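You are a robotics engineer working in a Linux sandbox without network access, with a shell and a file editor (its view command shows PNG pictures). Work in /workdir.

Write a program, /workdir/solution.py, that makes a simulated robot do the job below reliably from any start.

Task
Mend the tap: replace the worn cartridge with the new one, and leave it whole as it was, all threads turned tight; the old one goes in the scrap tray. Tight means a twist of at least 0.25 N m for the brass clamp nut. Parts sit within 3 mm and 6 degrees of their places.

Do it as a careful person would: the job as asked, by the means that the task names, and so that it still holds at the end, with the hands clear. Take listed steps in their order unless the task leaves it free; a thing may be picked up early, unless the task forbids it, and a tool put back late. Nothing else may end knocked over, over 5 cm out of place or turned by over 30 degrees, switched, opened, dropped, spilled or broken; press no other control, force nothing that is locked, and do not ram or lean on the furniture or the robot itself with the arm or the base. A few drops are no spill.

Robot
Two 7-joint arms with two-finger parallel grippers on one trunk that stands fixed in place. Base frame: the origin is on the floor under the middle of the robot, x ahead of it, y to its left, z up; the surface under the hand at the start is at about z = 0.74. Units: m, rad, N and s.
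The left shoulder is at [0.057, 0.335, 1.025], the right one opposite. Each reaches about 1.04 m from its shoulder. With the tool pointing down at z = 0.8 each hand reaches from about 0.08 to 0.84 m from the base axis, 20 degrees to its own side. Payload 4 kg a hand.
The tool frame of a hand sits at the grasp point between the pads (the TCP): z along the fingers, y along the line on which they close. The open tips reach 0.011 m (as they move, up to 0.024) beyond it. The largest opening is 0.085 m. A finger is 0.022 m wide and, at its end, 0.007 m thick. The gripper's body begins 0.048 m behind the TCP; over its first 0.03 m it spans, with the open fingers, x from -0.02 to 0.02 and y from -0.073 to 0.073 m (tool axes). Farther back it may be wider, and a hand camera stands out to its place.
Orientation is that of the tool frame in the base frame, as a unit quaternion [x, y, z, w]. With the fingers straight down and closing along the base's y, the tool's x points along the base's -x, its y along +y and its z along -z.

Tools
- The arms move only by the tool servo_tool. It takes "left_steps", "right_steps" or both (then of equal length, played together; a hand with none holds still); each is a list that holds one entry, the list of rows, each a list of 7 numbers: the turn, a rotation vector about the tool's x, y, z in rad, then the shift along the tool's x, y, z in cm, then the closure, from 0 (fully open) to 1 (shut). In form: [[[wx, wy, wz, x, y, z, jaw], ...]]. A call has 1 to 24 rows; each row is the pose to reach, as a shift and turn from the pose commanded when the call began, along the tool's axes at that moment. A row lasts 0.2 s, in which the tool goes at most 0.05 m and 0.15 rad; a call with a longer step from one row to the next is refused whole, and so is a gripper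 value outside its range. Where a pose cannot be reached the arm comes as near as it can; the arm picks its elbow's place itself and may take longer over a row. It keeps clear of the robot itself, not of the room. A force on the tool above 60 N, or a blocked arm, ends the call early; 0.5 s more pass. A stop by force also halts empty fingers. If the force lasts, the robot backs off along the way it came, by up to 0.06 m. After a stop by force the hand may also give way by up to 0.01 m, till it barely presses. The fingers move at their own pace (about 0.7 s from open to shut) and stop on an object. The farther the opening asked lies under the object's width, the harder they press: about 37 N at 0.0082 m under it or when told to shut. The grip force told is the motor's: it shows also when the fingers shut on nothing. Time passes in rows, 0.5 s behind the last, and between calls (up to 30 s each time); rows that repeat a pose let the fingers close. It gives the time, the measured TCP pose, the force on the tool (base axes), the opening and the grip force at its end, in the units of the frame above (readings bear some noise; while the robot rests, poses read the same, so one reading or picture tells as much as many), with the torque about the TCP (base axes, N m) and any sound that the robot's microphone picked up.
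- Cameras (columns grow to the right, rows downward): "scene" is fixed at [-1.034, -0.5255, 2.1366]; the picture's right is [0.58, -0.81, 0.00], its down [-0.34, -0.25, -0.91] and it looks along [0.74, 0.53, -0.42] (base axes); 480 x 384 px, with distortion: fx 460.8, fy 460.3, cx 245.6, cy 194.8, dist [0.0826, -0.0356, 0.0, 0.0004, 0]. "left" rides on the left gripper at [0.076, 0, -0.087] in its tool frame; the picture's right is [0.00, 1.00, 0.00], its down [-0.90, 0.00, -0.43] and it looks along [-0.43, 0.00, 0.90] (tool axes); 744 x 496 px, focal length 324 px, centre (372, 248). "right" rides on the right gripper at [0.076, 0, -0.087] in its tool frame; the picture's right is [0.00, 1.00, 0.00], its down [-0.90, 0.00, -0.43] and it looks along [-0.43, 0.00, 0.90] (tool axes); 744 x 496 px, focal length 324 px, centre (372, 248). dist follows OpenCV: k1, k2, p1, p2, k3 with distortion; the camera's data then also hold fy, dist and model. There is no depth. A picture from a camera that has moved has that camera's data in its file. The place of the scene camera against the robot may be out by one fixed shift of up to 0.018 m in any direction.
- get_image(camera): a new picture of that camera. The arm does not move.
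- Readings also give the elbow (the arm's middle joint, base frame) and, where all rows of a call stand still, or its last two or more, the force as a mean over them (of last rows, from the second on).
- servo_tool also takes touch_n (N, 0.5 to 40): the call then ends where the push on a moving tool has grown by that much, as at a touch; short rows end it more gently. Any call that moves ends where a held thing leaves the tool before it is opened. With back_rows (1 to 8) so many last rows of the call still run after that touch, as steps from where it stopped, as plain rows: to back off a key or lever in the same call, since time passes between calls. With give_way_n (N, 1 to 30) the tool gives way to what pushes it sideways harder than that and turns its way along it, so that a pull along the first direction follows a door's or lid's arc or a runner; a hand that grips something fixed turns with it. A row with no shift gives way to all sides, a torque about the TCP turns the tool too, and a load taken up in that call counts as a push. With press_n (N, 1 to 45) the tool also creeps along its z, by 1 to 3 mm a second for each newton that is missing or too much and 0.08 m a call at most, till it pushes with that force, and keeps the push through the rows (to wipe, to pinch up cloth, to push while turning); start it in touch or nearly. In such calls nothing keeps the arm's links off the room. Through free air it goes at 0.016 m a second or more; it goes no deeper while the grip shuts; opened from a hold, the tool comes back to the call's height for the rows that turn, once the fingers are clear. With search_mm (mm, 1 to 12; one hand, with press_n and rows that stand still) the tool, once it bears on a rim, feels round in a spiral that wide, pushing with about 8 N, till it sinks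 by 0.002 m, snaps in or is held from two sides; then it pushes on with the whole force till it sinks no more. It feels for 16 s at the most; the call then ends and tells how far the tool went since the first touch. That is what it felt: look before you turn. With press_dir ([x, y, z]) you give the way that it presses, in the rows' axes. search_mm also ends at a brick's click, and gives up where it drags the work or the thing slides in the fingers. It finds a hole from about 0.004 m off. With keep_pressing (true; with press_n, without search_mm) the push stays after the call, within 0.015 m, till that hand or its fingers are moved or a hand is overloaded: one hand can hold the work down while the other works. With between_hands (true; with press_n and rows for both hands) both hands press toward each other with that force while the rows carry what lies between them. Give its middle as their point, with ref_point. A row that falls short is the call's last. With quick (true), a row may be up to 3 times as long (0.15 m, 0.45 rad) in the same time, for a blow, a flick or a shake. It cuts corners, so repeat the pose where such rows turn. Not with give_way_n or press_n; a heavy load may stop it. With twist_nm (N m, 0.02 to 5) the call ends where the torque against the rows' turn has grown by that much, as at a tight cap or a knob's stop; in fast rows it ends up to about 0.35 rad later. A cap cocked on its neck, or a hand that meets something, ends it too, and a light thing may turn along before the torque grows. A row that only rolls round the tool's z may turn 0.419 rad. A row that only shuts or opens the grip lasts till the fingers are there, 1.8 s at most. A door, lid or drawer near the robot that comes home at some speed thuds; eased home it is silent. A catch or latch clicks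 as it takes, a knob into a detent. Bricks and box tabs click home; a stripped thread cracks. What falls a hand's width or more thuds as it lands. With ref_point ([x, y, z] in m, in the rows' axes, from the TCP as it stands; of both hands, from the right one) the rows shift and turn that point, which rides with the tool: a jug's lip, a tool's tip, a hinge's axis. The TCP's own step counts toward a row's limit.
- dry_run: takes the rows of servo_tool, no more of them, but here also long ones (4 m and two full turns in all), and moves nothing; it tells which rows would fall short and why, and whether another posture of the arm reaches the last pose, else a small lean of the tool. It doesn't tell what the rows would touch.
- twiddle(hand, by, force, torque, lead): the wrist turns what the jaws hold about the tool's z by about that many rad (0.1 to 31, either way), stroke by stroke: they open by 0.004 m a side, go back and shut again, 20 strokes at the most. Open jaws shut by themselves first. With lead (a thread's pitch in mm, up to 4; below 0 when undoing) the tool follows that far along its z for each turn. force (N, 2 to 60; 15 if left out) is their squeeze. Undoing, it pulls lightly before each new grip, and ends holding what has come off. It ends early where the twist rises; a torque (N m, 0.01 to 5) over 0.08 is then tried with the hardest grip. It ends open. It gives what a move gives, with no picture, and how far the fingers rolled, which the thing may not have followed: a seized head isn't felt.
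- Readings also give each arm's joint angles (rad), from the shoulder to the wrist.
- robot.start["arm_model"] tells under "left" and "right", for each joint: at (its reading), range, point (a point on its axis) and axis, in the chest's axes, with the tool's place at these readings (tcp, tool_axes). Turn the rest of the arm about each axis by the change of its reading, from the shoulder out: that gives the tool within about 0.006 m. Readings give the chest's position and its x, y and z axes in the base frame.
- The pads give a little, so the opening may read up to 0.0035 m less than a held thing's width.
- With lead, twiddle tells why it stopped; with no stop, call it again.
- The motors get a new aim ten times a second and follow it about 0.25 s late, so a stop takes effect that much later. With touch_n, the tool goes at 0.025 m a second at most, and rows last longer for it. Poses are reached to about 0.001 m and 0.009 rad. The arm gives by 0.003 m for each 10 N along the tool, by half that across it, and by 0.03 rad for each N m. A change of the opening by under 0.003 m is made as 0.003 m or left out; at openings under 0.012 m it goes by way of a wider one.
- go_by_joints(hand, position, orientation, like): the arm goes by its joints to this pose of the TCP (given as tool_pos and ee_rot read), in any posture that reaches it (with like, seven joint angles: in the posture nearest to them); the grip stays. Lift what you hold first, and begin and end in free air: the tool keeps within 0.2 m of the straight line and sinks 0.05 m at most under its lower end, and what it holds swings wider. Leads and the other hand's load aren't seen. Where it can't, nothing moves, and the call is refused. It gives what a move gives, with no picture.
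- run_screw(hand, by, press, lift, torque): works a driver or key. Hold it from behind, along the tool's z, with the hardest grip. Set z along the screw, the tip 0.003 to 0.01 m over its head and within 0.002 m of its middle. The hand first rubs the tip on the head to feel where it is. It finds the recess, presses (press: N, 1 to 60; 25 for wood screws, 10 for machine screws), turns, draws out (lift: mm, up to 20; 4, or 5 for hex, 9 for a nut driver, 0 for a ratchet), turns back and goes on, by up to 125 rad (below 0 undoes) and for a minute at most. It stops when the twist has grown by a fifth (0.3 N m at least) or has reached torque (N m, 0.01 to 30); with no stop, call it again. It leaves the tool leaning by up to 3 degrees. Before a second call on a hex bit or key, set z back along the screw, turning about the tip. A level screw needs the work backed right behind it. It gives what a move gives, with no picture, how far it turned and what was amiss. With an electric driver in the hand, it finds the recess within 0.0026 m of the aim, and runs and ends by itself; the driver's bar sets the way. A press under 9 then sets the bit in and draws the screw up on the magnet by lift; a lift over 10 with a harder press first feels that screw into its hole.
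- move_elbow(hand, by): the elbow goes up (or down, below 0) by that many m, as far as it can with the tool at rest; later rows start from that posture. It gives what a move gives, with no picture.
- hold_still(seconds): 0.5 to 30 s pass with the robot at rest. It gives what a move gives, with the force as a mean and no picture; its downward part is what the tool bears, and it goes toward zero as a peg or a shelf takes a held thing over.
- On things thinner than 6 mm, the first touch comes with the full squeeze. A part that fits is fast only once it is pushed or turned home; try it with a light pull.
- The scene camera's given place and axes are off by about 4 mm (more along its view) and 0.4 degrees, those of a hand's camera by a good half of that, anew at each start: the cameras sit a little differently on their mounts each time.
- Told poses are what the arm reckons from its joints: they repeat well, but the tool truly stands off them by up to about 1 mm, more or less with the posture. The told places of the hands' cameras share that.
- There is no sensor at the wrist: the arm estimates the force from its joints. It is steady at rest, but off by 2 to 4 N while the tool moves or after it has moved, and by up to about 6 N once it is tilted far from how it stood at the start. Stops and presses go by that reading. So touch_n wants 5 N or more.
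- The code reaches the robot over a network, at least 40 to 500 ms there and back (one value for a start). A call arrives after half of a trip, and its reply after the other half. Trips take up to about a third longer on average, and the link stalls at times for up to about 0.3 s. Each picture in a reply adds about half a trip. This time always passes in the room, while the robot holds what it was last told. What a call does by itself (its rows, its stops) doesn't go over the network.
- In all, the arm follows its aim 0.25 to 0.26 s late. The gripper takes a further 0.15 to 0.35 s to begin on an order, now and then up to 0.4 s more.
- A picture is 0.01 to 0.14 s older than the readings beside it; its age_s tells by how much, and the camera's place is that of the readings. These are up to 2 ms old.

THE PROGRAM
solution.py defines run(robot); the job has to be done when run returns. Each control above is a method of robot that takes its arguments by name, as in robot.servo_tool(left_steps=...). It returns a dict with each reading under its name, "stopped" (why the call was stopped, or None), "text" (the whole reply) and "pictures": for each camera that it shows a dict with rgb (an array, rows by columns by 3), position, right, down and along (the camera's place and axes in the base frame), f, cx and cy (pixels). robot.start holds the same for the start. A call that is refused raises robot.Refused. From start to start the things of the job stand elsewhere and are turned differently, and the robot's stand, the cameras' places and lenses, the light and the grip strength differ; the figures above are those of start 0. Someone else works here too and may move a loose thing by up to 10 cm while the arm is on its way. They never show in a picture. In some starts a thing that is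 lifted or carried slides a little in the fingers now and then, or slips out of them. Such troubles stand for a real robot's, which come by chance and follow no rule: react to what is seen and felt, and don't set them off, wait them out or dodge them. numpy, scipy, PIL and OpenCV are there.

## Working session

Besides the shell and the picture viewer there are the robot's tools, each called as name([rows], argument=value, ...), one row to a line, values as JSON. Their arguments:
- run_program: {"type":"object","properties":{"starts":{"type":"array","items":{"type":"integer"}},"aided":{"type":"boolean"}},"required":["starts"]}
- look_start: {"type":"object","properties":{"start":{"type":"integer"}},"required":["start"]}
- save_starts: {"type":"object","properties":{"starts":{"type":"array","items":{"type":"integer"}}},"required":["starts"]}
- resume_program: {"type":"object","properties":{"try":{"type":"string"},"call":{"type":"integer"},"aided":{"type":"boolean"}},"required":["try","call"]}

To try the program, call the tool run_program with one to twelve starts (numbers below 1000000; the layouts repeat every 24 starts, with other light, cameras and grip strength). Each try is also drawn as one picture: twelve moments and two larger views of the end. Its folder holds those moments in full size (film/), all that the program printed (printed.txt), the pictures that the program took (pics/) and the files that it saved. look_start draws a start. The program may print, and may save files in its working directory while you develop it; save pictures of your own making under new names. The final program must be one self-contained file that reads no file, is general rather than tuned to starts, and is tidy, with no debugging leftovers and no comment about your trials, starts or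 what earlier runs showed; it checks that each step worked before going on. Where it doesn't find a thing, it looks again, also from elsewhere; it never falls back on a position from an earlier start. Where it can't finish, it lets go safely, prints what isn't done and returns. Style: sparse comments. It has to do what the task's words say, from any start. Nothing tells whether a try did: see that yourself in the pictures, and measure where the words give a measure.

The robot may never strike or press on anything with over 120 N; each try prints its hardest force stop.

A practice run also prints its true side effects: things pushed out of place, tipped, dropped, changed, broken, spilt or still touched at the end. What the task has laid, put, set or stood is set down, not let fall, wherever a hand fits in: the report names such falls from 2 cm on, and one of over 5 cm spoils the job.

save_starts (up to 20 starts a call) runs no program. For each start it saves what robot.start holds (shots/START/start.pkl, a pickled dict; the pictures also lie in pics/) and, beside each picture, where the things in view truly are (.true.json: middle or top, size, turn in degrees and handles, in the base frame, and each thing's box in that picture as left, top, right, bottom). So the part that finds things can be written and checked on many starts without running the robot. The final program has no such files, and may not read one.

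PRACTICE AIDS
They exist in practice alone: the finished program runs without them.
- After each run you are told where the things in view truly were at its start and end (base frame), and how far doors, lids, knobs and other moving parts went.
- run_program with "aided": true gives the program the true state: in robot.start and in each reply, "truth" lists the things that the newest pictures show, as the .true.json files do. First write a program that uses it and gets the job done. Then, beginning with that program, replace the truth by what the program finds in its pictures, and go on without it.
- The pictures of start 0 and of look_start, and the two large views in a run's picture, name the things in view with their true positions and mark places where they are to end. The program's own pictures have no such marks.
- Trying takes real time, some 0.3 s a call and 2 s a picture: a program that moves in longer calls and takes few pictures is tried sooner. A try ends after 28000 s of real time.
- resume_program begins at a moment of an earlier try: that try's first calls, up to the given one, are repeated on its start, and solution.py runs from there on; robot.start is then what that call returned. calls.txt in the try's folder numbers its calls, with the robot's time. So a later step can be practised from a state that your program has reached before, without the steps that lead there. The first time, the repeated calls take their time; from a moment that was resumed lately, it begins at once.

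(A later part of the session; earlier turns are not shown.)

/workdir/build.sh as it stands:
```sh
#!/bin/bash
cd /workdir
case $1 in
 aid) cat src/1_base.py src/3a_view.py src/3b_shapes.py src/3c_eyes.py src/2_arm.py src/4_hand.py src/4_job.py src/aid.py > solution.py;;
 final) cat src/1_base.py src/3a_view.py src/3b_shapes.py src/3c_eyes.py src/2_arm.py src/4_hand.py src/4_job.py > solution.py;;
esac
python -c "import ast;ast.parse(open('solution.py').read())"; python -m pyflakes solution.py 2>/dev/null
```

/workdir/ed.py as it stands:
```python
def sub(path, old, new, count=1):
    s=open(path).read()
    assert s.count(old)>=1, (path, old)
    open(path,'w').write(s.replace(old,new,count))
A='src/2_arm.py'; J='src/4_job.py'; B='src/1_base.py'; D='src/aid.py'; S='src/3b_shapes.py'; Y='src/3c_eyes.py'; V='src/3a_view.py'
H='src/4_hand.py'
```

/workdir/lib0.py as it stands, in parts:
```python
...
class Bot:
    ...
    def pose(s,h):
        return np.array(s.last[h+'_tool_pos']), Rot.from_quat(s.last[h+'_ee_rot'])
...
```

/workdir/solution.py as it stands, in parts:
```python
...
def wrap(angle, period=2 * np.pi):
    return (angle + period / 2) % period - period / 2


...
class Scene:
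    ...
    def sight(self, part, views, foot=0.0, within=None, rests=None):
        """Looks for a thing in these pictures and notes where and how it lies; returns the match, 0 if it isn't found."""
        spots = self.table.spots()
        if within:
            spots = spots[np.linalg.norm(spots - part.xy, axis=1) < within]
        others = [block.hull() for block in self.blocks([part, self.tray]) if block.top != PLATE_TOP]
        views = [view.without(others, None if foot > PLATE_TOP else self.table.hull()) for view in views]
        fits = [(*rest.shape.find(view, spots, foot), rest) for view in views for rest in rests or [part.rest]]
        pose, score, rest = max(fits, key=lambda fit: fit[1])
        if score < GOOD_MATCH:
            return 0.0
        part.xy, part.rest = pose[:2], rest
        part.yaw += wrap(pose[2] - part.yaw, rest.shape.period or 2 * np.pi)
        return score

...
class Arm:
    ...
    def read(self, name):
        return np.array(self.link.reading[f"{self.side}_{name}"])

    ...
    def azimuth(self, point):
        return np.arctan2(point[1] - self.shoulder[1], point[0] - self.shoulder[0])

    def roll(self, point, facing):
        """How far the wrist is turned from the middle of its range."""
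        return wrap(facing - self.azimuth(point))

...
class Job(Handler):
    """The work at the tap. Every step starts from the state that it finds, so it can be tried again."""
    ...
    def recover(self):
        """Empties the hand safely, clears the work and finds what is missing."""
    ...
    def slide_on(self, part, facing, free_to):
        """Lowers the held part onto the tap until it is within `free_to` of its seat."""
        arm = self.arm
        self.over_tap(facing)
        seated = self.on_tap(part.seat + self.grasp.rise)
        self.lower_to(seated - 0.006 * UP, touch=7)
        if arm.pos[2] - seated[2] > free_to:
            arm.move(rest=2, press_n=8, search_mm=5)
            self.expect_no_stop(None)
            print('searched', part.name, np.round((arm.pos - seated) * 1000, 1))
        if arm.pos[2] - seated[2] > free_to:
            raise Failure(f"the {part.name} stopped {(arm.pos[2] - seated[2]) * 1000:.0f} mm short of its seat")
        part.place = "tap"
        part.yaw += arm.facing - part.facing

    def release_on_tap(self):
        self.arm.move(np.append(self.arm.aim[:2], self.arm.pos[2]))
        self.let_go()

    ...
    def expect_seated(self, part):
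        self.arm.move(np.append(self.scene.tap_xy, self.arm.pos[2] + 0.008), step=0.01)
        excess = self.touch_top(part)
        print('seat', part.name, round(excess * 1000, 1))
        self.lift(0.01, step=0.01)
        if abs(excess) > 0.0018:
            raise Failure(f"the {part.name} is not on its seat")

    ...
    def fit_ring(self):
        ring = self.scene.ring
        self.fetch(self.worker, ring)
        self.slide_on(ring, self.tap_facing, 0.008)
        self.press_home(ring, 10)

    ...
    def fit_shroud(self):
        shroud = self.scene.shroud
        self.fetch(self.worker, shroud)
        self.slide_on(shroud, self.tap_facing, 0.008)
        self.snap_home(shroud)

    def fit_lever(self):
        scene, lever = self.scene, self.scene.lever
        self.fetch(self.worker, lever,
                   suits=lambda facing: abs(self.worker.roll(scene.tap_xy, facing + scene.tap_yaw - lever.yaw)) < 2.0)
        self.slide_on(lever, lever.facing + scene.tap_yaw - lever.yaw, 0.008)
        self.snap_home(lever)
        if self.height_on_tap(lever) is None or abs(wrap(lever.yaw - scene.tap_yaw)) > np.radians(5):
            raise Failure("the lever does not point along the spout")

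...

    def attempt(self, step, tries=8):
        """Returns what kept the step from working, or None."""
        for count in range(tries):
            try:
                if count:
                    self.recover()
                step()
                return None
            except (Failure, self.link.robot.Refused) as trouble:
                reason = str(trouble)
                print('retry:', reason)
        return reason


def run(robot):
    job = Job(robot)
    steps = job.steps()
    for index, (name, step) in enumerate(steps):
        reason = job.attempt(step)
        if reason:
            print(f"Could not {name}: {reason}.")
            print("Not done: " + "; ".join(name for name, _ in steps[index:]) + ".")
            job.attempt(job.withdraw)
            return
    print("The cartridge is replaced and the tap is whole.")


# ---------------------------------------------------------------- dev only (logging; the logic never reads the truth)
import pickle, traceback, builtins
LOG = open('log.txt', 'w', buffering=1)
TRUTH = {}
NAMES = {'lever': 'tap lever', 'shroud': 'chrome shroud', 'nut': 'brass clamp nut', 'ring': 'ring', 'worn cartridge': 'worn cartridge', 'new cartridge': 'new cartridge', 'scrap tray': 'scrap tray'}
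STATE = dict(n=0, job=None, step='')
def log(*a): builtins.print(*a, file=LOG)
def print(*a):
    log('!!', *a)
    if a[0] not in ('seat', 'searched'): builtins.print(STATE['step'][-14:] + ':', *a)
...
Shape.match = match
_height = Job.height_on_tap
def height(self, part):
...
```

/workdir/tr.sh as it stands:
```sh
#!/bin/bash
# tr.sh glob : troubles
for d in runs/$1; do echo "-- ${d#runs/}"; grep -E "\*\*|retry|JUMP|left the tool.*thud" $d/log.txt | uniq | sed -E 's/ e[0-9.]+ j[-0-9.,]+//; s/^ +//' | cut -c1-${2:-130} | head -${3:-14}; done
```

```bash
cd /workdir && python - <<'E'
from ed import *
sub(Y,'''        part.yaw += wrap(pose[2] - part.yaw, rest.shape.period or 2 * np.pi)
''','''        if rest.shape.period:
            part.yaw += wrap(pose[2] - part.yaw, rest.shape.period)
''')
sub(J,'''            print('searched', part.name, np.round((arm.pos - seated) * 1000, 1))
''','')
sub(J,'''        print('seat', part.name, round(excess * 1000, 1))
''','')
sub(J,'''    def release_on_tap(self):''','''    def facing_as_before(self, part, limit):
        """The facing, within `limit` of the wrist's middle, in which the held part is turned as it was in the tap."""
        tap_xy, facing = self.scene.tap_xy, part.facing + self.scene.tap_yaw - part.yaw
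        return self.arm.azimuth(tap_xy) + np.clip(self.arm.roll(tap_xy, facing), -limit, limit)

    def release_on_tap(self):''')
sub(J,"self.slide_on(ring, self.tap_facing, 0.008)","self.slide_on(ring, self.facing_as_before(ring, 1.0), 0.008)")
sub(J,"self.slide_on(shroud, self.tap_facing, 0.008)","self.slide_on(shroud, self.facing_as_before(shroud, 1.0), 0.008)")
sub(J,"self.slide_on(lever, lever.facing + scene.tap_yaw - lever.yaw, 0.008)","self.slide_on(lever, self.facing_as_before(lever, 2.4), 0.008)")
s=open(J).read()
a=s.index("    def attempt(self")
s=s[:a]+'''    def attempt(self, step, tries=8):
        """Returns what kept the step from working, or None."""
        reason = None
        for _ in range(tries):
            try:
                if reason:
                    print(f"Trying again: {reason}.")
                    self.recover()
                step()
                return None
            except (Failure, self.link.robot.Refused) as trouble:
                reason = str(trouble) or "a move was refused"
        return reason

    def give_up(self):
        for part in self.scene.parts:
            if part.place == "unknown":
                part.place = "lost"
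        self.attempt(self.withdraw)


def run(robot):
    job = Job(robot)
    steps = job.steps()
    for index, (name, step) in enumerate(steps):
        reason = job.attempt(step)
        if reason:
            print(f"Could not {name}: {reason}.")
            print("Not done: " + "; ".join(name for name, _ in steps[index:]) + ".")
            job.give_up()
            return
    print("The cartridge is replaced and the tap is whole.")
'''
open(J,'w').write(s)
sub(D,"_height = Job.height_on_tap","""_touch = Job.touch_top
def touch(self, part):
    r = _touch(self, part); log('   top', part.name, round(r * 1000, 1)); return r
Job.touch_top = touch
_height = Job.height_on_tap""")
sub('tr.sh','retry','Trying')
E
./build.sh final; awk 'length>120{print FILENAME":"FNR": "length}' src/[1-4]*.py | tr '\n' ' '; wc solution.py; grep -n -A1 '^$' solution.py | awk -F'[:-]' 'NF>=2' | grep -c . ; python - <<'E'
import re
s=open('/workdir/solution.py').read()
print([s[:m.start()].count('\n') for m in re.finditer(r'\n\n\n\n',s)], [ (s[:m.start()].count('\n')) for m in re.finditer(r'[^\n]\n\n?(class|def|@dataclass)',s) if not s[:m.start()+1].endswith((')','dataclass'))])
E
awk 'length>120' src/[1-4]*.py
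```

```text
src/1_base.py:121: 129 src/2_arm.py:93: 122 src/3a_view.py:87: 121 src/3b_shapes.py:19: 124 src/3b_shapes.py:105: 128 src/3b_shapes.py:119: 121 src/3b_shapes.py:135: 125 src/3b_shapes.py:144: 127 src/3c_eyes.py:107: 128 src/3c_eyes.py:125: 122 src/3c_eyes.py:155: 123 src/4_hand.py:128: 128 src/4_hand.py:279: 125 src/4_job.py:116: 122  1523  7932 71881 solution.py
624
[120, 770] [580]
        return np.vstack([np.column_stack([rim, np.broadcast_to(z, len(rim))]) for z in (TABLE + self.bottom, self.height(rim))])
        swing, bend, roll = np.arctan2(tool[1, 2], -tool[0, 2]), np.arccos(tool[2, 2]), np.arctan2(tool[2, 1], tool[2, 0])
    sides = [line((start + 0.002, y, level), (end - 0.002, y, level), int((end - start) / 0.003)) for y in (-side, side)]
        return climb(lambda poses: self.match(view, poses, foot, reach), np.asarray(pose), span, min(turn, self.period / 2))
    shape = Shape(tuple((layer, moved(points, turn, shift)) for layer, points in patches), moved(edges, turn, shift), 2 * np.pi)
    halves = [(colour, circle(0.002, 0.035, 4) + (0, y, 0, 0, 0, 0)) for colour, y in (("blue", 0.004), ("red", -0.004))]
    return [Rest(standing, 0.027, 0.04, Grasp(0.032, 0.054, 0.076)), Rest(inverted, 0.027, 0.04, Grasp(0.028, 0.054, 0.078)),
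    return [Rest(standing, 0.024, 0.029, Grasp(0.025, 0.048, 0.068)), Rest(inverted, 0.024, 0.029, Grasp(0.025, 0.048, 0.074)),
            blocks.append(Block(xy + 0.05 * heading(part.yaw), foot + 0.037, 0.01 + 0.02 * part.fallen, part.yaw, (0.045, 0.0)))
        """Looks for a thing in these pictures and notes where and how it lies; returns the match, 0 if it isn't found."""
        """Bare places, the best first, in reach for each (arm, facing, lean), with room for a lever's arm along `tail`."""
                   for arm in arms[:1 if self.held else 2] for x, y in ((0.66, 0.08), (0.66, 0.36), (0.46, 0.36), (0.46, 0.08))]
        self.hover(self.grasp_pos(xy - 0.13 * np.sin(lean) * heading(facing), 0.125, self.grasp, facing, lean), facing, lean)
        if self.lower_to(self.grasp_pos(self.scene.tap_xy, foot + self.tap_rise, part.rest.grasp, facing, lean), touch=8):
```

```bash
cd /workdir && cat build.sh && wc -l src/*.py solution.py && awk 'length>120 {print FILENAME": "FNR": "length}' src/[1-4]*.py
```

```text
#!/bin/bash
cd /workdir
case $1 in
 aid) cat src/1_base.py src/3a_view.py src/3b_shapes.py src/3c_eyes.py src/2_arm.py src/4_hand.py src/4_job.py src/aid.py > solution.py;;
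 final) cat src/1_base.py src/3a_view.py src/3b_shapes.py src/3c_eyes.py src/2_arm.py src/4_hand.py src/4_job.py > solution.py;;
esac
python -c "import ast;ast.parse(open('solution.py').read())"; python -m pyflakes solution.py 2>/dev/null
   123 src/1_base.py
   192 src/2_arm.py
   125 src/3a_view.py
   167 src/3b_shapes.py
   166 src/3c_eyes.py
   366 src/4_hand.py
   384 src/4_job.py
   140 src/aid.py
  1523 solution.py
  3186 total
src/1_base.py: 121: 129
src/2_arm.py: 93: 122
src/3a_view.py: 87: 121
src/3b_shapes.py: 19: 124
src/3b_shapes.py: 105: 128
src/3b_shapes.py: 119: 121
src/3b_shapes.py: 135: 125
src/3b_shapes.py: 144: 127
src/3c_eyes.py: 107: 128
src/3c_eyes.py: 125: 122
src/3c_eyes.py: 155: 123
src/4_hand.py: 128: 128
src/4_hand.py: 279: 125
src/4_job.py: 116: 122
```

```bash
cd /workdir && sed -n 1,420p solution.py
```

```text
"""Replaces the worn cartridge of a mixer tap, using the hand cameras and touch."""
from copy import copy
from dataclasses import dataclass, replace

import cv2
import numpy as np
from scipy.spatial.transform import Rotation

TABLE = 0.74
FULL_OPENING = 0.085
UPPER_ARM = 0.421
FOREARM = 0.314
WRIST_TO_TCP = 0.3095
TCP_TO_PINCH = 0.01
CAMERA = np.array([0.076, 0.0, -0.087])
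UP = np.array([0.0, 0.0, 1.0])

# Heights above the table.
BODY_TOP = 0.124
STEM_TOP = 0.167
BUTTON_TOP = 0.185
PLATE_TOP = 0.008
TRAY_FLOOR = 0.004
TRAY_RIM = 0.028
LEAFLET_HEIGHT = 0.265
LEAFLET_RUN = 0.147
LEAFLET_HALF = (0.0965, 0.21)

THREAD_LEAD = 0.0015 / (2 * np.pi)
THREAD_ANGLE = 6 * np.pi
GOOD_MATCH = 0.32
SURE_MATCH = 0.42
LEANS = (0.0, 0.15, 0.3, 0.45, 0.6, 0.75)
TIPPING_ANGLE = 0.82


class Failure(Exception):
    """A step did not work."""


def wrap(angle, period=2 * np.pi):
    return (angle + period / 2) % period - period / 2


def heading(angle):
    return np.array([np.cos(angle), np.sin(angle)])


def at(xy, height):
    return np.array([xy[0], xy[1], TABLE + height])


def steps_between(start, end, step=0.03):
    count = int(np.ceil(np.linalg.norm(end - start) / step - 0.01))
    return [start + (end - start) * (k + 1) / count for k in range(count)]


def frame(facing, lean=0.0, bank=0.0):
    """Tool pointing down, its camera toward `facing`; its tips lean that way by `lean` and to the left by `bank`."""
    return Rotation.from_euler("ZYX", [facing, -lean, np.pi + bank])


def tipped(facing, direction, angle):
    """The turn (facing, lean, bank) in which the tips lean toward `direction`."""
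    return (facing, *angle * heading(direction - facing))


def tip_length(opening):
    """How far the finger tips reach beyond the TCP."""
    return np.sqrt(0.0569 ** 2 - (opening / 2 - 0.0064) ** 2) - 0.0333


def hand_points(opening):
    """Points on the hand's outline, in the tool frame."""
    half, tip = opening / 2, tip_length(opening)
    knuckle = 0.063 + 0.12 * opening
    slabs = [((-0.011, 0.0, 0.011), (half, half + 0.007), (tip, tip - 0.015, tip - 0.03)),
             ((-0.013, 0.0, 0.013), (half, half + 0.018), (tip - 0.035,)),
             ((-0.02, 0.0, 0.02), (half, half + 0.018, (half + 0.018 + knuckle) / 2), (-0.03,)),
             ((-0.02, 0.0, 0.02), (0.0, 0.02, 0.04, knuckle), (-0.05, -0.08)),
             ((-0.057, 0.06, 0.08, 0.1), (0.0, 0.022), (-0.082, -0.12)),
             ((-0.045, 0.045, 0.085), (0.0, 0.045), (-0.15, -0.2)),
             ((-0.05, 0.05), (0.05,), (-0.25, -0.31))]
    return np.array([(x, side * y, z) for xs, ys, zs in slabs
                     for x in xs for y in ys for z in zs for side in (-1, 1)])


@dataclass
class Block:
    """An obstacle standing on the table: a rounded rectangle whose top may slope along its yaw."""
    xy: np.ndarray
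    top: float
    radius: float = 0.0
    yaw: float = 0.0
    half: tuple = (0.0, 0.0)
    slope: float = 0.0
    bottom: float = 0.0

    def local(self, points):
        along = heading(self.yaw)
        offset = points[..., :2] - self.xy
        return offset @ along, offset @ np.array([-along[1], along[0]])

    def distance(self, points):
        u, v = (abs(offset) - half for offset, half in zip(self.local(points), self.half))
        return np.hypot(np.maximum(u, 0), np.maximum(v, 0)) + np.minimum(np.maximum(u, v), 0) - self.radius

    def height(self, points, margin=0.0):
        from_front = np.maximum(self.half[0] - self.local(points)[0] + margin, 0)
        return TABLE + (np.minimum(self.top, self.slope * from_front) if self.slope else self.top)

    def gap(self, points):
        above = (points[..., 2] - self.height(points)) / np.hypot(1, self.slope)
        return np.maximum(self.distance(points), above)

    def hull(self):
        """Points round the block, at its foot and at its top."""
        along, across = self.half[0] * heading(self.yaw), self.half[1] * heading(self.yaw + np.pi / 2)
        rim = np.array([self.xy + u * along + v * across + self.radius * heading(angle)
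                        for u in (-1, -0.5, 1) for v in (-1, 1) for angle in np.arange(12) * np.pi / 6])
        return np.vstack([np.column_stack([rim, np.broadcast_to(z, len(rim))]) for z in (TABLE + self.bottom, self.height(rim))])




def ramp(value, low, high):
    return np.clip((value - low) / (high - low), 0, 1)


class View:
    """A picture with its camera's place, split into layers of colour."""

    def __init__(self, picture, offset=np.zeros(3)):
        self.position = np.array(picture["position"]) + offset
        self.axes = np.array([picture["right"], picture["down"], picture["along"]])
        self.focal, self.centre = picture["f"], np.array([picture["cx"], picture["cy"]])
        rgb = np.log(cv2.GaussianBlur(picture["rgb"].astype(np.float32), (0, 0), 0.8) + 6)
        red, blue, light = rgb[..., 0] - rgb[..., 1], rgb[..., 2] - rgb[..., 1], rgb[..., 1]
        # The table serves as the reference for colour cast and brightness.
        green = (abs(red + blue + 0.4) < 0.15) & (abs(red - blue) < 0.35)
        if green.any():
            red, blue = red - np.median(red[green]) - 0.2, blue - np.median(blue[green]) - 0.2
            light = light - np.median(light[green])
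        table = ramp(np.hypot(red + 0.2, blue + 0.2), 0.13, 0.08)
        grey = ramp(np.hypot(red, blue + 0.06), 0.2, 0.12) * (1 - table)
        is_red = ramp(red, 0.3, 0.6) * ramp(blue, -0.55, -0.35)
        is_blue = ramp(blue - red, 0.3, 0.6) * ramp(blue, 0.05, 0.2)
        self.layers = {
            "shade": np.exp((rgb - np.median(rgb[..., 1])) / 2),
            "clear": np.ones_like(table),
            "table": table,
            "metal": np.maximum(grey, ramp(light, -0.6, -1.0) * (1 - is_red)),
            "paper": grey * ramp(light, -0.15, 0.15),
            "red": is_red,
            "blue": is_blue,
            "button": np.maximum(is_red, is_blue),
            "brass": ramp(blue, -0.35, -0.5) * ramp(red, -0.05, 0.08),
            "tan": ramp(red, 0.03, 0.1) * ramp(red, 0.6, 0.45) * ramp(blue, -0.08, -0.14) * ramp(blue, -0.55, -0.42),
        }
        self.layers.update({f"not {name}": 1 - self.layers[name] for name in ("red", "button", "brass")})

    def project(self, points):
        seen = (points - self.position) @ self.axes.T
        return self.centre + self.focal * seen[..., :2] / np.maximum(seen[..., 2:], 0.01)

    def silhouette(self, points):
        outline = cv2.convexHull(self.project(points).astype(np.int32))
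        return cv2.fillConvexPoly(np.zeros_like(self.layers["clear"]), outline, 1)

    def without(self, hulls, within=None):
        """A copy in which these things, each given by points round it, and all outside `within` are blanked out."""
        clear = np.ones_like(self.layers["clear"]) if within is None else self.silhouette(within)
        for points in hulls:
            clear -= clear * self.silhouette(points)
        clear, view = cv2.erode(clear, np.ones((7, 7))), copy(self)
        view.layers = {name: layer if name == "shade" else layer * clear for name, layer in self.layers.items()}
        return view

    def sample(self, layer, points):
        """The layer where these points of the room show; nothing outside the picture."""
        flat = np.clip(self.project(points), -9, 9999).reshape(-1, 2).astype(np.float32)
        padded = np.pad(flat, ((0, -len(flat) % 1024), (0, 0))).reshape(-1, 1024, 2)
        image = self.layers[layer]
        border = cv2.BORDER_REPLICATE if layer == "shade" else cv2.BORDER_CONSTANT
        values = cv2.remap(image, padded, None, cv2.INTER_LINEAR, borderMode=border)
        return values.reshape(-1, *image.shape[2:])[:len(flat)].reshape(points.shape[:-1] + image.shape[2:])


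def circle(radius, height, count=36):
    """Points of a level circle, each with its outward direction."""
    angles = np.arange(count) * 2 * np.pi / count
    return np.array([[*radius * heading(a), height, *heading(a), 0] for a in angles])


def line(start, end, count=12):
    points = np.linspace(start, end, count)
    across = np.cross(np.subtract(end, start), UP)
    return np.column_stack([points, np.tile(across / np.linalg.norm(across), (count, 1))])


def polygon(sides, apothem, height, count=6):
    half = 0.8 * apothem * np.tan(np.pi / sides)
    side = line((apothem, -half, height), (apothem, half, height), count)
    return np.vstack([moved(side, Rotation.from_euler("z", 2 * np.pi * k / sides)) for k in range(sides)])


def drum(radius, start, end, height, arc=np.pi / 2):
    """The outline, from above, of a cylinder that lies along x and shows `arc` to either side of its ridge."""
    side, level = radius * np.sin(arc), height + radius * np.cos(arc)
    sides = [line((start + 0.002, y, level), (end - 0.002, y, level), int((end - start) / 0.003)) for y in (-side, side)]
    rims = [[x, radius * np.sin(a), height + radius * np.cos(a), 1, 0, 0]
            for x in (start, end)[start > 0:] for a in np.linspace(-0.85, 0.85, int(radius / 0.002)) * arc]
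    return np.vstack(sides + rims)


def moved(points, turn, shift=0.0):
    return np.hstack([turn.apply(points[:, :3]) + shift, turn.apply(points[:, 3:])])


def placed(points, poses, foot):
    """Points of a thing in the base frame, for each of its poses (x, y, yaw)."""
    cos, sin = np.cos(poses[:, 2:]), np.sin(poses[:, 2:])
    x, y, z = points[:, :3].T
    return np.stack([poses[:, :1] + cos * x - sin * y, poses[:, 1:2] + sin * x + cos * y,
                     TABLE + foot + z + 0 * cos], axis=-1)


def edge_match(view, edges, poses, foot, reach=0.0):
    """How much more the picture changes across these edges than along them, within `reach` or a pixel."""
    step = max(1.2 * np.linalg.norm(at(poses[0], foot) - view.position) / view.focal, reach)

    def contrast(directions):
        sides = [view.sample("shade", placed(edges[:, :3] + side * directions, poses, foot)) for side in (-step, step)]
        return np.linalg.norm(sides[0] - sides[1], axis=-1)
    excess = np.maximum(contrast(edges[:, 3:]) - contrast(np.cross(edges[:, 3:], UP)), 0)
    return (excess / (excess + 0.15) * view.sample("clear", placed(edges, poses, foot))).mean(axis=1)


def climb(score, pose, span, turn=0.0):
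    """The best pose within about `span` and `turn` of the given one, and its score."""
    for _ in range(3):
        shifts = np.linspace(-span, span, 17)
        for steps in ((shifts, shifts, 0), (0, 0, np.linspace(-turn, turn, 61))):
            poses = pose + np.stack(np.meshgrid(*steps), axis=-1).reshape(-1, 3)
            scores = score(poses)
            pose = poses[scores.argmax()]
        span, turn = span / 3, turn / 3
    return pose, scores.max()


@dataclass(frozen=True)
class Shape:
    """How a thing looks: patches of colour (the first is the same at any yaw) and edges."""
    patches: tuple
    edges: np.ndarray
    period: float = 0.0

    def colour_match(self, view, poses, foot, count=None):
        return np.min([view.sample(layer, placed(points, poses, foot)).mean(axis=1)
                       for layer, points in self.patches[:count]], axis=0)

    def match(self, view, poses, foot, reach=0.0):
        return edge_match(view, self.edges, poses, foot, reach) * ramp(self.colour_match(view, poses, foot), 0.0, 0.5)

    def fit(self, view, pose, foot, span, turn, reach=0.0):
        """The pose that fits the picture best near the given one, and how well it does."""
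        return climb(lambda poses: self.match(view, poses, foot, reach), np.asarray(pose), span, min(turn, self.period / 2))

    def find(self, view, spots, foot):
        """Searches all these spots."""
        poses = np.column_stack([spots, np.zeros(len(spots))])
        poses = poses[self.colour_match(view, poses, foot, 1) > 0.5] if len(poses) else poses
        if not len(poses):
            return None, 0.0
        poses = np.vstack([poses + (0, 0, yaw) for yaw in np.arange(0, self.period + 0.01, 0.2)])
        scores, fits = ramp(self.colour_match(view, poses, foot), 0.3, 0.7), [(None, 0.0)]
        likely = scores > 0
        if likely.any():
            scores[likely] *= edge_match(view, self.edges[::2], poses[likely], foot, 0.003)
        while scores.max() > 0 and len(fits) < 5:
            best = poses[scores.argmax()]
            fits.append(self.fit(view, best, foot, 0.006, 0.3, 0.0013))
            scores[np.linalg.norm((poses - best) * (1, 1, 0.02), axis=1) < 0.01] = 0
        return max(fits, key=lambda fit: fit[1])


def circles(*sizes, count=36):
    return np.vstack([circle(radius, height, count) for radius, height in sizes])


def rectangle(length, width, height):
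    corners = [(x * length / 2, y * width / 2, height) for x, y in ((1, 1), (-1, 1), (-1, -1), (1, -1))]
    return np.vstack([line(corners[k - 1], corners[k])[1:-1] for k in range(4)])


@dataclass(frozen=True)
class Grasp:
    rise: float             # of the TCP above the part's foot
    width: float
    opening: float
    turns: tuple = None     # of the hand from the part's yaw; any if None
    offset: tuple = (0.0, 0.0)
    slack: float = 0.0035   # of the width


@dataclass(frozen=True, eq=False)
class Rest:
    """One way in which a thing stands or lies."""
    shape: Shape
    radius: float
    height: float
    grasp: Grasp = None
    top: float = None       # where its top points, from its yaw, if it lies on its side


CHROME_ARC = 0.87   # farther from its ridge, a chrome cylinder mirrors the table
LENGTHWISE = (0.0, np.pi)
ASLANT = tuple(end + turn for end in LENGTHWISE for turn in (0.0, 0.3, -0.3, 0.6, -0.6))
NECK = Grasp(0.062, 0.023, 0.042)
BARREL = Grasp(0.038, 0.035, 0.056)
STEM = Grasp(0.0805, 0.0105, 0.032, tuple(np.arange(4) * np.pi / 2))


def lying(colour, drums, rise, period=2 * np.pi, arc=np.pi / 2):
    """Cylinders (radius, start, end) on one axis, lying on the first of them with the last as the top."""
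    radius = drums[0][0]
    ridge = [line((start + 0.003, 0, radius + r), (end - 0.003, 0, radius + r), 6) for r, start, end in drums[:2]]
    shape = Shape(((colour, circle(0.008, 1.7 * radius, 12)), (colour, np.vstack(ridge))),
                  np.vstack([drum(*sizes, radius, arc) for sizes in drums]), period)
    return Rest(shape, max(np.hypot(r, x) for r, *ends in drums for x in ends), 2 * radius,
                Grasp(rise, 2 * radius, min(2 * radius + 0.028, 0.08), ASLANT), 0.0)


def cartridge_rests(colour, grasp):
    standing = Shape(((colour, circles((0.015, 0.036), (0.012, 0.02), count=12)),),
                     np.vstack([circles((0.0175, 0.036), (0.0115, 0.055)),
                                rectangle(0.012, 0.009, 0.072), rectangle(0.012, 0.009, 0.056)]), np.pi)
    return [Rest(standing, 0.0175, 0.073, grasp),
            lying(colour, [(0.0175, -0.021, 0.015), (0.0115, 0.015, 0.035), (0.0055, 0.035, 0.052)], 0.026)]


def arm_grasp(aside):
    return Grasp(0.0266, 0.012, 0.042, ASLANT, (0.042, aside), 0.0075)


def overturned_lever(roll):
    """The lever with its bore showing, rolled about its arm by this angle."""
    turn = Rotation.from_euler("x", roll)
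    shift = 0.016 * UP - turn.apply(0.02 * UP) * UP
    arm = [line((0.03, y, 0.014), (0.098, y, 0.029), 18) for y in (-0.0085, 0.0085)]
    edges = np.vstack([circle(0.02175, 0.0), rectangle(0.012, 0.009, 0.0)[::2]] + arm)
    patches = (("metal", circle(0.012, 0.0, 12)), ("not button", circle(0.002, 0.0, 6)))
    shape = Shape(tuple((layer, moved(points, turn, shift)) for layer, points in patches), moved(edges, turn, shift), 2 * np.pi)
    return Rest(shape, 0.03, 0.046, arm_grasp(-0.02 * np.sin(roll)), -np.copysign(np.pi / 2, roll))


def lever_on_side(side):
    """The lever lying on its hub's rim, with the button to the left (1) or to the right (-1)."""
    hub = moved(np.vstack([drum(0.022, -0.012, 0.011, 0.022, CHROME_ARC), drum(0.009, 0.013, 0.023, 0.022)]),
                Rotation.from_euler("z", side * np.pi / 2))
    arm = [line((0.028, side * y, 0.025), (0.098, side * (y + 0.015), 0.016), 18) for y in (0.0015, 0.0085)]
    shape = Shape((("metal", circle(0.007, 0.042, 12)),), np.vstack([hub] + arm), 2 * np.pi)
    return Rest(shape, 0.03, 0.046, arm_grasp(side * 0.008), side * np.pi / 2)


def lever_rests():
    halves = [(colour, circle(0.002, 0.035, 4) + (0, y, 0, 0, 0, 0)) for colour, y in (("blue", 0.004), ("red", -0.004))]
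    arm = [line((0.028, side * y, z), (0.095, side * y, z + 0.0145))
           for side in (-1, 1) for y, z in ((0.0085, 0.0175), (0.007, 0.0205))]
    shape = Shape((("button", circle(0.004, 0.035, 8)), ("metal", circle(0.015, 0.024, 16)), *halves),
                  np.vstack([circles((0.008, 0.035), (0.009, 0.033), (0.01875, 0.024), (0.02175, 0.019), count=28),
                             line((-0.007, 0, 0.035), (0.007, 0, 0.035))] + arm), 2 * np.pi)
    return [Rest(shape, 0.022, 0.035, Grasp(0.026, 0.044, 0.064, ASLANT)), lever_on_side(1), lever_on_side(-1),
            overturned_lever(2.34), overturned_lever(-2.34), overturned_lever(np.pi)]


def shroud_rests():
    around = ("table", circle(0.034, 0.04, 16))
    standing = Shape((("metal", circles((0.016, 0.04), (0.021, 0.04), count=12)), around),
                     circles((0.0125, 0.04), (0.02375, 0.04), (0.02675, 0.036)))
    inverted = Shape((("metal", circle(0.019, 0.02, 16)), around),
                     circles((0.0125, 0.003), (0.0248, 0.04), (0.02675, 0.04)))
    return [Rest(standing, 0.027, 0.04, Grasp(0.032, 0.054, 0.076)), Rest(inverted, 0.027, 0.04, Grasp(0.028, 0.054, 0.078)),
            lying("metal", [(0.027, -0.02, 0.02)], 0.031, np.pi, CHROME_ARC)]


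def nut_rests():
    standing = Shape((("brass", circle(0.0155, 0.029, 16)), ("not brass", circle(0.003, 0.025, 6))),
                     np.vstack([circles((0.01175, 0.029), (0.0235, 0.021)), polygon(6, 0.018, 0.029)]), np.pi / 3)
    inverted = Shape((("brass", circle(0.0215, 0.029, 16)), ("not brass", circle(0.003, 0.006, 6))),
                     circles((0.01175, 0.008), (0.0205, 0.029), (0.0235, 0.029)))
    return [Rest(standing, 0.024, 0.029, Grasp(0.025, 0.048, 0.068)), Rest(inverted, 0.024, 0.029, Grasp(0.025, 0.048, 0.074)),
            lying("brass", [(0.024, -0.017, 0.004), (0.0195, 0.004, 0.012)], 0.028)]


RING_REST = Rest(Shape((("red", circle(0.0148, 0.005, 16)), ("not red", circle(0.005, 0.005, 8))),
                       circles((0.01175, 0.0033), (0.01775, 0.0033))), 0.0176, 0.005, Grasp(0.0215, 0.035, 0.045))
TRAY_REST = Rest(Shape((("red", circles((0.02, 0.028), (0.04, 0.028), count=12)), ("red", rectangle(0.12, 0.09, 0.028)),
                        ("not red", rectangle(0.15, 0.12, 0.028))), rectangle(0.13, 0.1, 0.028), np.pi), 0.0, TRAY_RIM)


def leaflet_match(views, poses):
    """How well the leaning leaflet, standing at these poses, explains the pictures."""
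    def board(across, up):
        return np.array([(LEAFLET_HALF[0] - LEAFLET_RUN * t, y, LEAFLET_HEIGHT * t) for y in across for t in up])
    across, up = np.linspace(-0.2, 0.2, 9), np.linspace(0.03, 0.97, 7)
    inside = np.vstack([board(across, up), board(across, [0.03]), board([-0.2, 0.2], up)])
    outside = np.vstack([board(across, [0.0]) + (gap, 0, 0) for gap in (0.008, 0.016, 0.024)]
                        + [board([-0.22, 0.22, -0.23, 0.23], up)])
    score = np.zeros(len(poses))
    for view in views:
        for points, paper, table in ((inside, 1, -3), (outside, -1, 1)):
            points = placed(points, poses, 0.0)
            score += (paper * view.sample("paper", points) + table * view.sample("table", points)).mean(axis=1)
    return score


class TableMap:
    """Where the table is and where it has been seen bare."""
    CELL = 0.004
```

```bash
cd /workdir && sed -n 420,780p solution.py
```

```text
    CELL = 0.004

    def __init__(self, views):
        self.cells = np.stack(np.meshgrid(np.arange(0.15, 1.15, self.CELL), np.arange(-0.8, 0.8, self.CELL)), axis=-1)
        points = np.dstack([self.cells, np.full(self.cells.shape[:2], TABLE)])
        bare = np.max([view.sample("table", points) for view in views], axis=0) > 0.5
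        count, labels, stats, _ = cv2.connectedComponentsWithStats(
            cv2.morphologyEx(bare.astype(np.uint8), cv2.MORPH_OPEN, np.ones((3, 3))))
        if count < 2:
            raise Failure("the table is not in sight")
        bare = (labels == 1 + stats[1:, cv2.CC_STAT_AREA].argmax()).astype(np.uint8)
        self.room = cv2.distanceTransform(np.pad(bare, 1), cv2.DIST_L2, 5)[1:-1, 1:-1] * self.CELL
        self.inside = cv2.fillConvexPoly(np.zeros_like(bare), cv2.convexHull(cv2.findNonZero(bare)), 1) > 0

    def spots(self):
        return self.cells[self.inside]

    def hull(self):
        spots = self.cells[::2, ::2][self.inside[::2, ::2]]
        return np.column_stack([spots, np.full(len(spots), TABLE)])

    def bare_spots(self, room):
        return self.cells[::3, ::3][self.room[::3, ::3] > room]

    def strike_out(self, xy):
        self.room[np.linalg.norm(self.cells - xy, axis=-1) < 0.08] = 0

    def find_leaflet(self, views):
        spots = self.cells[::4, ::4][(self.inside & (self.room == 0))[::4, ::4]]
        poses = np.vstack([np.column_stack([spots, np.full(len(spots), yaw)]) for yaw in np.arange(0, 6.28, 0.15)])
        best = poses[leaflet_match(views, poses).argmax()]
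        pose, score = climb(lambda poses: leaflet_match(views, poses), best, 0.03, 0.15)
        if score > 0.4 * len(views):
            return Block(pose[:2], LEAFLET_HEIGHT, 0.005, pose[2], LEAFLET_HALF, LEAFLET_HEIGHT / LEAFLET_RUN)
        return None


class Part:
    """A loose thing: how it can rest (upright first), how it sits in the tap and where it is now."""

    def __init__(self, name, rests, seat=0.0, ledge=None, place="tap"):
        self.name, self.rests, self.rest = name, rests, rests[0]
        self.seat = seat        # of its foot above the table when it is in the tap
        self.ledge = ledge      # height above its foot and opening at which the finger tips rest on it
        self.place, self.xy, self.yaw = place, None, 0.0
        self.facing = self.lean = 0.0   # of the hand when it last gripped the part
        self.blocked = []       # facings at which the fingers met something on their way down

    @property
    def fallen(self):
        return self.rest is not self.rests[0]

    def grip_point(self, grasp):
        return self.xy + grasp.offset[0] * heading(self.yaw) + grasp.offset[1] * heading(self.yaw + np.pi / 2)

    def righting_direction(self, facing):
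        """Where the finger tips have to swing to raise the top of the fallen part."""
        return facing + np.pi if self.rest.top is None else self.yaw + self.rest.top


class Scene:
    """What is known about the things on the table."""

    def __init__(self):
        self.lever = Part("lever", lever_rests(), 0.150, (0.024, 0.023))
        self.shroud = Part("shroud", shroud_rests(), 0.110, (0.04, 0.033))
        self.nut = Part("nut", nut_rests(), 0.116, (0.029, 0.028))
        self.ring = Part("ring", [RING_REST], 0.130, (0.005, 0.028))
        self.worn = Part("worn cartridge", cartridge_rests("tan", NECK), 0.094, (0.073, 0.0))
        self.new = Part("new cartridge", cartridge_rests("blue", STEM), 0.094, (0.073, 0.0), "unknown")
        self.tray = Part("scrap tray", [TRAY_REST], place="unknown")
        self.parts = [self.lever, self.shroud, self.nut, self.ring, self.worn, self.new, self.tray]
        self.table = self.leaflet = self.tap_xy = self.tap_yaw = None

    def tap_top(self):
        return max([BODY_TOP] + [part.seat + part.rest.height for part in self.parts if part.place == "tap"])

    def plate(self):
        return Block(self.tap_xy, PLATE_TOP, 0.0, self.tap_yaw, (0.055, 0.075))

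    def tray_outline(self):
        return Block(self.tray.xy, TRAY_RIM, 0.0, self.tray.yaw, (0.065, 0.05))

    def fixtures(self):
        blocks = [self.leaflet] if self.leaflet else []
        if self.tap_xy is not None:
            along, across = heading(self.tap_yaw), heading(self.tap_yaw + np.pi / 2)
            blocks += [self.plate(), Block(self.tap_xy, 0.014, 0.029), Block(self.tap_xy, BODY_TOP, 0.027),
                       Block(self.tap_xy + 0.058 * along, 0.088, 0.0, self.tap_yaw, (0.058, 0.016), bottom=0.06)]
            blocks += [Block(self.tap_xy + x * along + y * across, 0.014, 0.008)
                       for x in (-0.045, 0.045) for y in (-0.06, 0.06)]
        return blocks

    def blocks_of(self, part):
        if part.place not in ("tap", "table", "tray") or part.place == "tap" and self.tap_xy is None:
            return []
        if part is self.tray:
            sides = [(part.yaw + k * np.pi / 2, *(0.062, 0.047)[::1 - k % 2 * 2]) for k in range(4)]
            return [Block(part.xy + out * heading(yaw), TRAY_RIM, 0.004, yaw, (0.0, half)) for yaw, out, half in sides]
        xy, foot = (self.tap_xy, part.seat) if part.place == "tap" else (part.xy, self.floor_at(part.xy))
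        blocks = [Block(xy, foot + part.rest.height + 0.002, part.rest.radius)]
        if part is self.lever:
            blocks.append(Block(xy + 0.05 * heading(part.yaw), foot + 0.037, 0.01 + 0.02 * part.fallen, part.yaw, (0.045, 0.0)))
        return blocks

    def blocks(self, ignore=()):
        return self.fixtures() + [block for part in self.parts if part not in ignore for block in self.blocks_of(part)]

    def room(self, spots):
        return np.min([block.distance(spots) for block in self.blocks()], axis=0)

    def in_tray(self, part):
        return part.place == "table" and self.tray_outline().distance(part.xy) < -0.012

    def floor_at(self, xy):
        if self.tap_xy is not None and self.plate().distance(xy) <= 0:
            return PLATE_TOP
        return TRAY_FLOOR * (self.tray.place == "table" and self.tray_outline().distance(xy) <= 0)

    def sight(self, part, views, foot=0.0, within=None, rests=None):
        """Looks for a thing in these pictures and notes where and how it lies; returns the match, 0 if it isn't found."""
        spots = self.table.spots()
        if within:
            spots = spots[np.linalg.norm(spots - part.xy, axis=1) < within]
        others = [block.hull() for block in self.blocks([part, self.tray]) if block.top != PLATE_TOP]
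        views = [view.without(others, None if foot > PLATE_TOP else self.table.hull()) for view in views]
        fits = [(*rest.shape.find(view, spots, foot), rest) for view in views for rest in rests or [part.rest]]
        pose, score, rest = max(fits, key=lambda fit: fit[1])
        if score < GOOD_MATCH:
            return 0.0
        part.xy, part.rest = pose[:2], rest
        if rest.shape.period:
            part.yaw += wrap(pose[2] - part.yaw, rest.shape.period)
        return score

    def note_missing(self, view):
        """Marks the things at whose place this picture shows the bare table."""
        for part in self.parts:
            if part.place == "table":
                points = placed(part.rest.shape.patches[0][1], np.array([[*part.xy, part.yaw]]), 0.0)
                if view.sample("table", points).mean() > 0.8:
                    part.place = "unknown"

    def watch(self, view):
        """Follows the loose things in this picture, in case one has been moved."""
        for part in self.parts:
            if part.place == "table" and not part.fallen:
                self.sight(part, [view], within=0.12)

    def free_spots(self, holds, near, tail=None):
        """Bare places, the best first, in reach for each (arm, facing, lean), with room for a lever's arm along `tail`."""
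        spots = self.table.bare_spots(0.05)
        room = self.room(spots)
        if tail is not None:
            for length in (0.05, 0.1):
                room = np.minimum(room, self.room(spots + length * heading(tail)) + 0.02)
        points = np.column_stack([spots, np.full(len(spots), TABLE + 0.2)])
        spares = np.array([arm.spare_reach(points, facing, lean) for arm, facing, lean in holds])
        spare = spares.min(axis=0)
        score = 5 * np.minimum(room, 0.085) + 2 * np.minimum(spare, 0.11) - np.linalg.norm(spots - near, axis=1)
        usable = (room > 0.055) & (spare > 0.015) & (spares.max(axis=0) < 0.36)
        return spots[usable][np.argsort(-score[usable])]
class Link:
    """The robot together with its newest readings."""

    def __init__(self, robot):
        self.robot = robot
        self.reading = robot.start

    def call(self, tool, **arguments):
        self.reading = getattr(self.robot, tool)(**arguments)
        return self.reading


class Arm:
    """Moves one hand through poses (position, facing, lean, bank) given in the base frame."""

    def __init__(self, link, side):
        self.link, self.side = link, side
        model = link.reading["arm_model"][side]
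        self.shoulder = np.add(model["point"][1], link.reading["chest position"])
        self.command = (self.pos, self.rot)
        self.aim, self.lean, self.bank = self.pos, 0.0, 0.0
        self.opening = FULL_OPENING
        self.loaded = None
        self.camera_error = np.zeros(3)
        self.sounds = ""

        self.roll_sign = np.sign(np.dot(model["axis"][6], self.rot.apply(UP)))
        x, y, _ = self.rot.apply([1, 0, 0])
        unwound = self.azimuth(self.pos) - self.wrist_roll
        self.facing = unwound + wrap(np.arctan2(y, x) - unwound)

    def read(self, name):
        return np.array(self.link.reading[f"{self.side}_{name}"])

    @property
    def pos(self):
        return self.read("tool_pos")

    @property
    def rot(self):
        return Rotation.from_quat(self.read("ee_rot"))

    @property
    def turn(self):
        return self.facing, self.lean, self.bank

    @property
    def height(self):
        return self.pos[2] - TABLE

    @property
    def width(self):
        return float(self.read("width"))

    @property
    def push(self):
        return self.read("wrist_force")[2]

    @property
    def twist(self):
        return self.read("ft_torque")[2]

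    @property
    def wrist_roll(self):
        return self.read("joint angles")[6] * self.roll_sign

    @property
    def wrist_flipped(self):
        return self.read("joint angles")[5] < 0

    def azimuth(self, point):
        return np.arctan2(point[1] - self.shoulder[1], point[0] - self.shoulder[0])

    def roll(self, point, facing):
        """How far the wrist is turned from the middle of its range."""
        return wrap(facing - self.azimuth(point))

    def to_wrist(self, point, *turn):
        return point - WRIST_TO_TCP * frame(*turn).apply(UP) - self.shoulder

    def spare_reach(self, point, facing=0.0, lean=0.0):
        return UPPER_ARM + FOREARM - np.linalg.norm(self.to_wrist(point, facing, lean), axis=-1)

    def can_take(self, point, *turn):
        """Whether the arm gets there with its elbow up and its wrist neither straight nor at a limit."""
        chord = self.to_wrist(point, *turn)
        span = np.linalg.norm(chord)
        if not 0.3 < span < UPPER_ARM + FOREARM - 0.01:
            return False
        droop = np.arccos((span ** 2 + FOREARM ** 2 - UPPER_ARM ** 2) / (2 * span * FOREARM))
        forearm = frame(np.arctan2(chord[1], chord[0]), np.arccos(-chord[2] / span) - droop)
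        tool = (forearm.inv() * frame(*turn)).as_matrix()
        swing, bend, roll = np.arctan2(tool[1, 2], -tool[0, 2]), np.arccos(tool[2, 2]), np.arctan2(tool[2, 1], tool[2, 0])
        return abs(swing) < 1.9 and 0.25 < bend < 2.0 and max(abs(roll), abs(self.roll(point, turn[0]))) < 2.45

    def play(self, poses, **options):
        """Runs through the poses and returns why the hand stopped early, or None."""
        while poses:
            chunk = poses[:20]
            origin, inverse = self.command[0], self.command[1].inv()
            rows = [[*(inverse * frame(*turn)).as_rotvec(), *inverse.apply(pos - origin) * 100,
                     1 - self.opening / FULL_OPENING] for pos, *turn in chunk]
            reply = self.link.call("servo_tool", **{f"{self.side}_steps": [np.array(rows).tolist()]}, **options)
            self.sounds += " ".join(line for line in reply["text"].splitlines() if line.startswith("heard"))
            stop = reply["stopped"] or ("out of reach" if "out of reach" in reply["text"] else None)
            if not stop:
                self.aim, self.facing, self.lean, self.bank = chunk[-1]
                self.command = (self.aim, frame(*self.turn))
                poses = poses[20:]
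                continue
            reached = self.adopt_measured_pose(chunk)
            # Finger tips that come off a surface can be mistaken for a grip that is lost.
            if self.loaded or "held thing" not in stop:
                return stop
            poses = self.path(*poses[reached]) + poses[reached + 1:]
        return None

    def adopt_measured_pose(self, poses):
        """Carries on from where the hand really is; returns the index of the nearest pose."""
        nearest = int(np.argmin([np.linalg.norm(pos - self.pos) + 0.1 * (frame(*turn).inv() * self.rot).magnitude()
                                 for pos, *turn in poses]))
        _, facing, self.lean, self.bank = poses[nearest]
        x, y, _ = self.rot.apply([1, 0, 0])
        self.aim, self.facing = self.pos, facing + wrap(np.arctan2(y, x) - facing)
        self.command = (self.pos, self.rot)
        return nearest

    def path(self, pos=None, facing=None, lean=None, bank=None, step=0.04, turn=0.13):
        start = np.array([*self.aim, *self.turn])
        end = np.array([*(self.aim if pos is None else pos),
                        *(old if new is None else new for old, new in zip(self.turn, (facing, lean, bank)))])
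        change = end - start
        count = max(np.linalg.norm(change[:3]) / step, abs(change[3:]).sum() / turn, 1)
        return [(pose[:3], *pose[3:]) for pose in np.linspace(start, end, int(np.ceil(count)) + 1)[1:]]

    def move(self, pos=None, facing=None, step=0.04, turn=0.13, rest=0, **options):
        poses = self.path(pos, facing, step=step, turn=turn)
        return self.play(poses + poses[-1:] * rest, **options)

    def trust_measurement(self, share):
        """In free air the measured pose tells what the arm is really being told."""
        pos, rot = self.command
        self.command = (pos + share * (self.pos - pos),
                        rot * Rotation.from_rotvec(share * (rot.inv() * self.rot).as_rotvec()))

    def settle(self):
        for _ in range(2):
            tilt = (self.rot.inv() * frame(*self.turn)).magnitude()
            if np.linalg.norm((self.pos - self.aim)[:2]) < 0.0009 and tilt < 0.01:
                break
            self.trust_measurement(0.5)
            self.move()

    def set_opening(self, opening):
        if opening != self.opening:
            self.opening = opening
            self.move()

    def keep_elbow_up(self):
        if self.elbow_lean() > 0.33:
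            self.link.call("move_elbow", hand=self.side, by=0.3)
            self.trust_measurement(0.5)

    def elbow_lean(self):
        """Sine of the angle by which the elbow has swung out of the upright plane."""
        wrist = self.pos - WRIST_TO_TCP * self.rot.apply(UP) - self.shoulder
        normal = np.cross(wrist, self.read("elbow") - self.shoulder)
        return abs(normal[2]) / np.linalg.norm(normal)

    def ease_wrist(self):
        if abs(self.wrist_roll) > 2.8:
            self.move(facing=self.facing + np.copysign(0.3, self.wrist_roll))

    def unwind(self, pos, facing, lean):
        """Goes to a pose in free air with the elbow up and all joints far from their limits."""
        swing = self.azimuth(pos) * -np.sign(self.shoulder[1])
        self.link.call("go_by_joints", hand=self.side, position=pos.tolist(),
                       orientation=frame(facing, lean).as_quat().tolist(), like=[swing, 0.1, 0, 1.4, 0, 1.3, 0])
        self.adopt_measured_pose([(pos, facing, lean, 0.0)])

    def view(self, reply):
        """The picture of this hand's camera, with the hand blanked out."""
        points = hand_points(self.width)
        x, y, z = points.T
        pieces = [(side * y >= self.width / 2) & (z > -0.06) for side in (-1, 1)] + [(abs(x) <= 0.02) & (z <= -0.05)]
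        view = View(reply["pictures"][self.side], -self.rot.apply(self.camera_error))
        return view.without(self.pos + self.rot.apply(points[piece]) for piece in pieces)

    def look(self):
        return self.view(self.link.robot.get_image(camera=self.side))




class Handler:
    """Finds, carries and sets down the loose things, with one hand at a time."""

    def __init__(self, robot):
        self.link = Link(robot)
```

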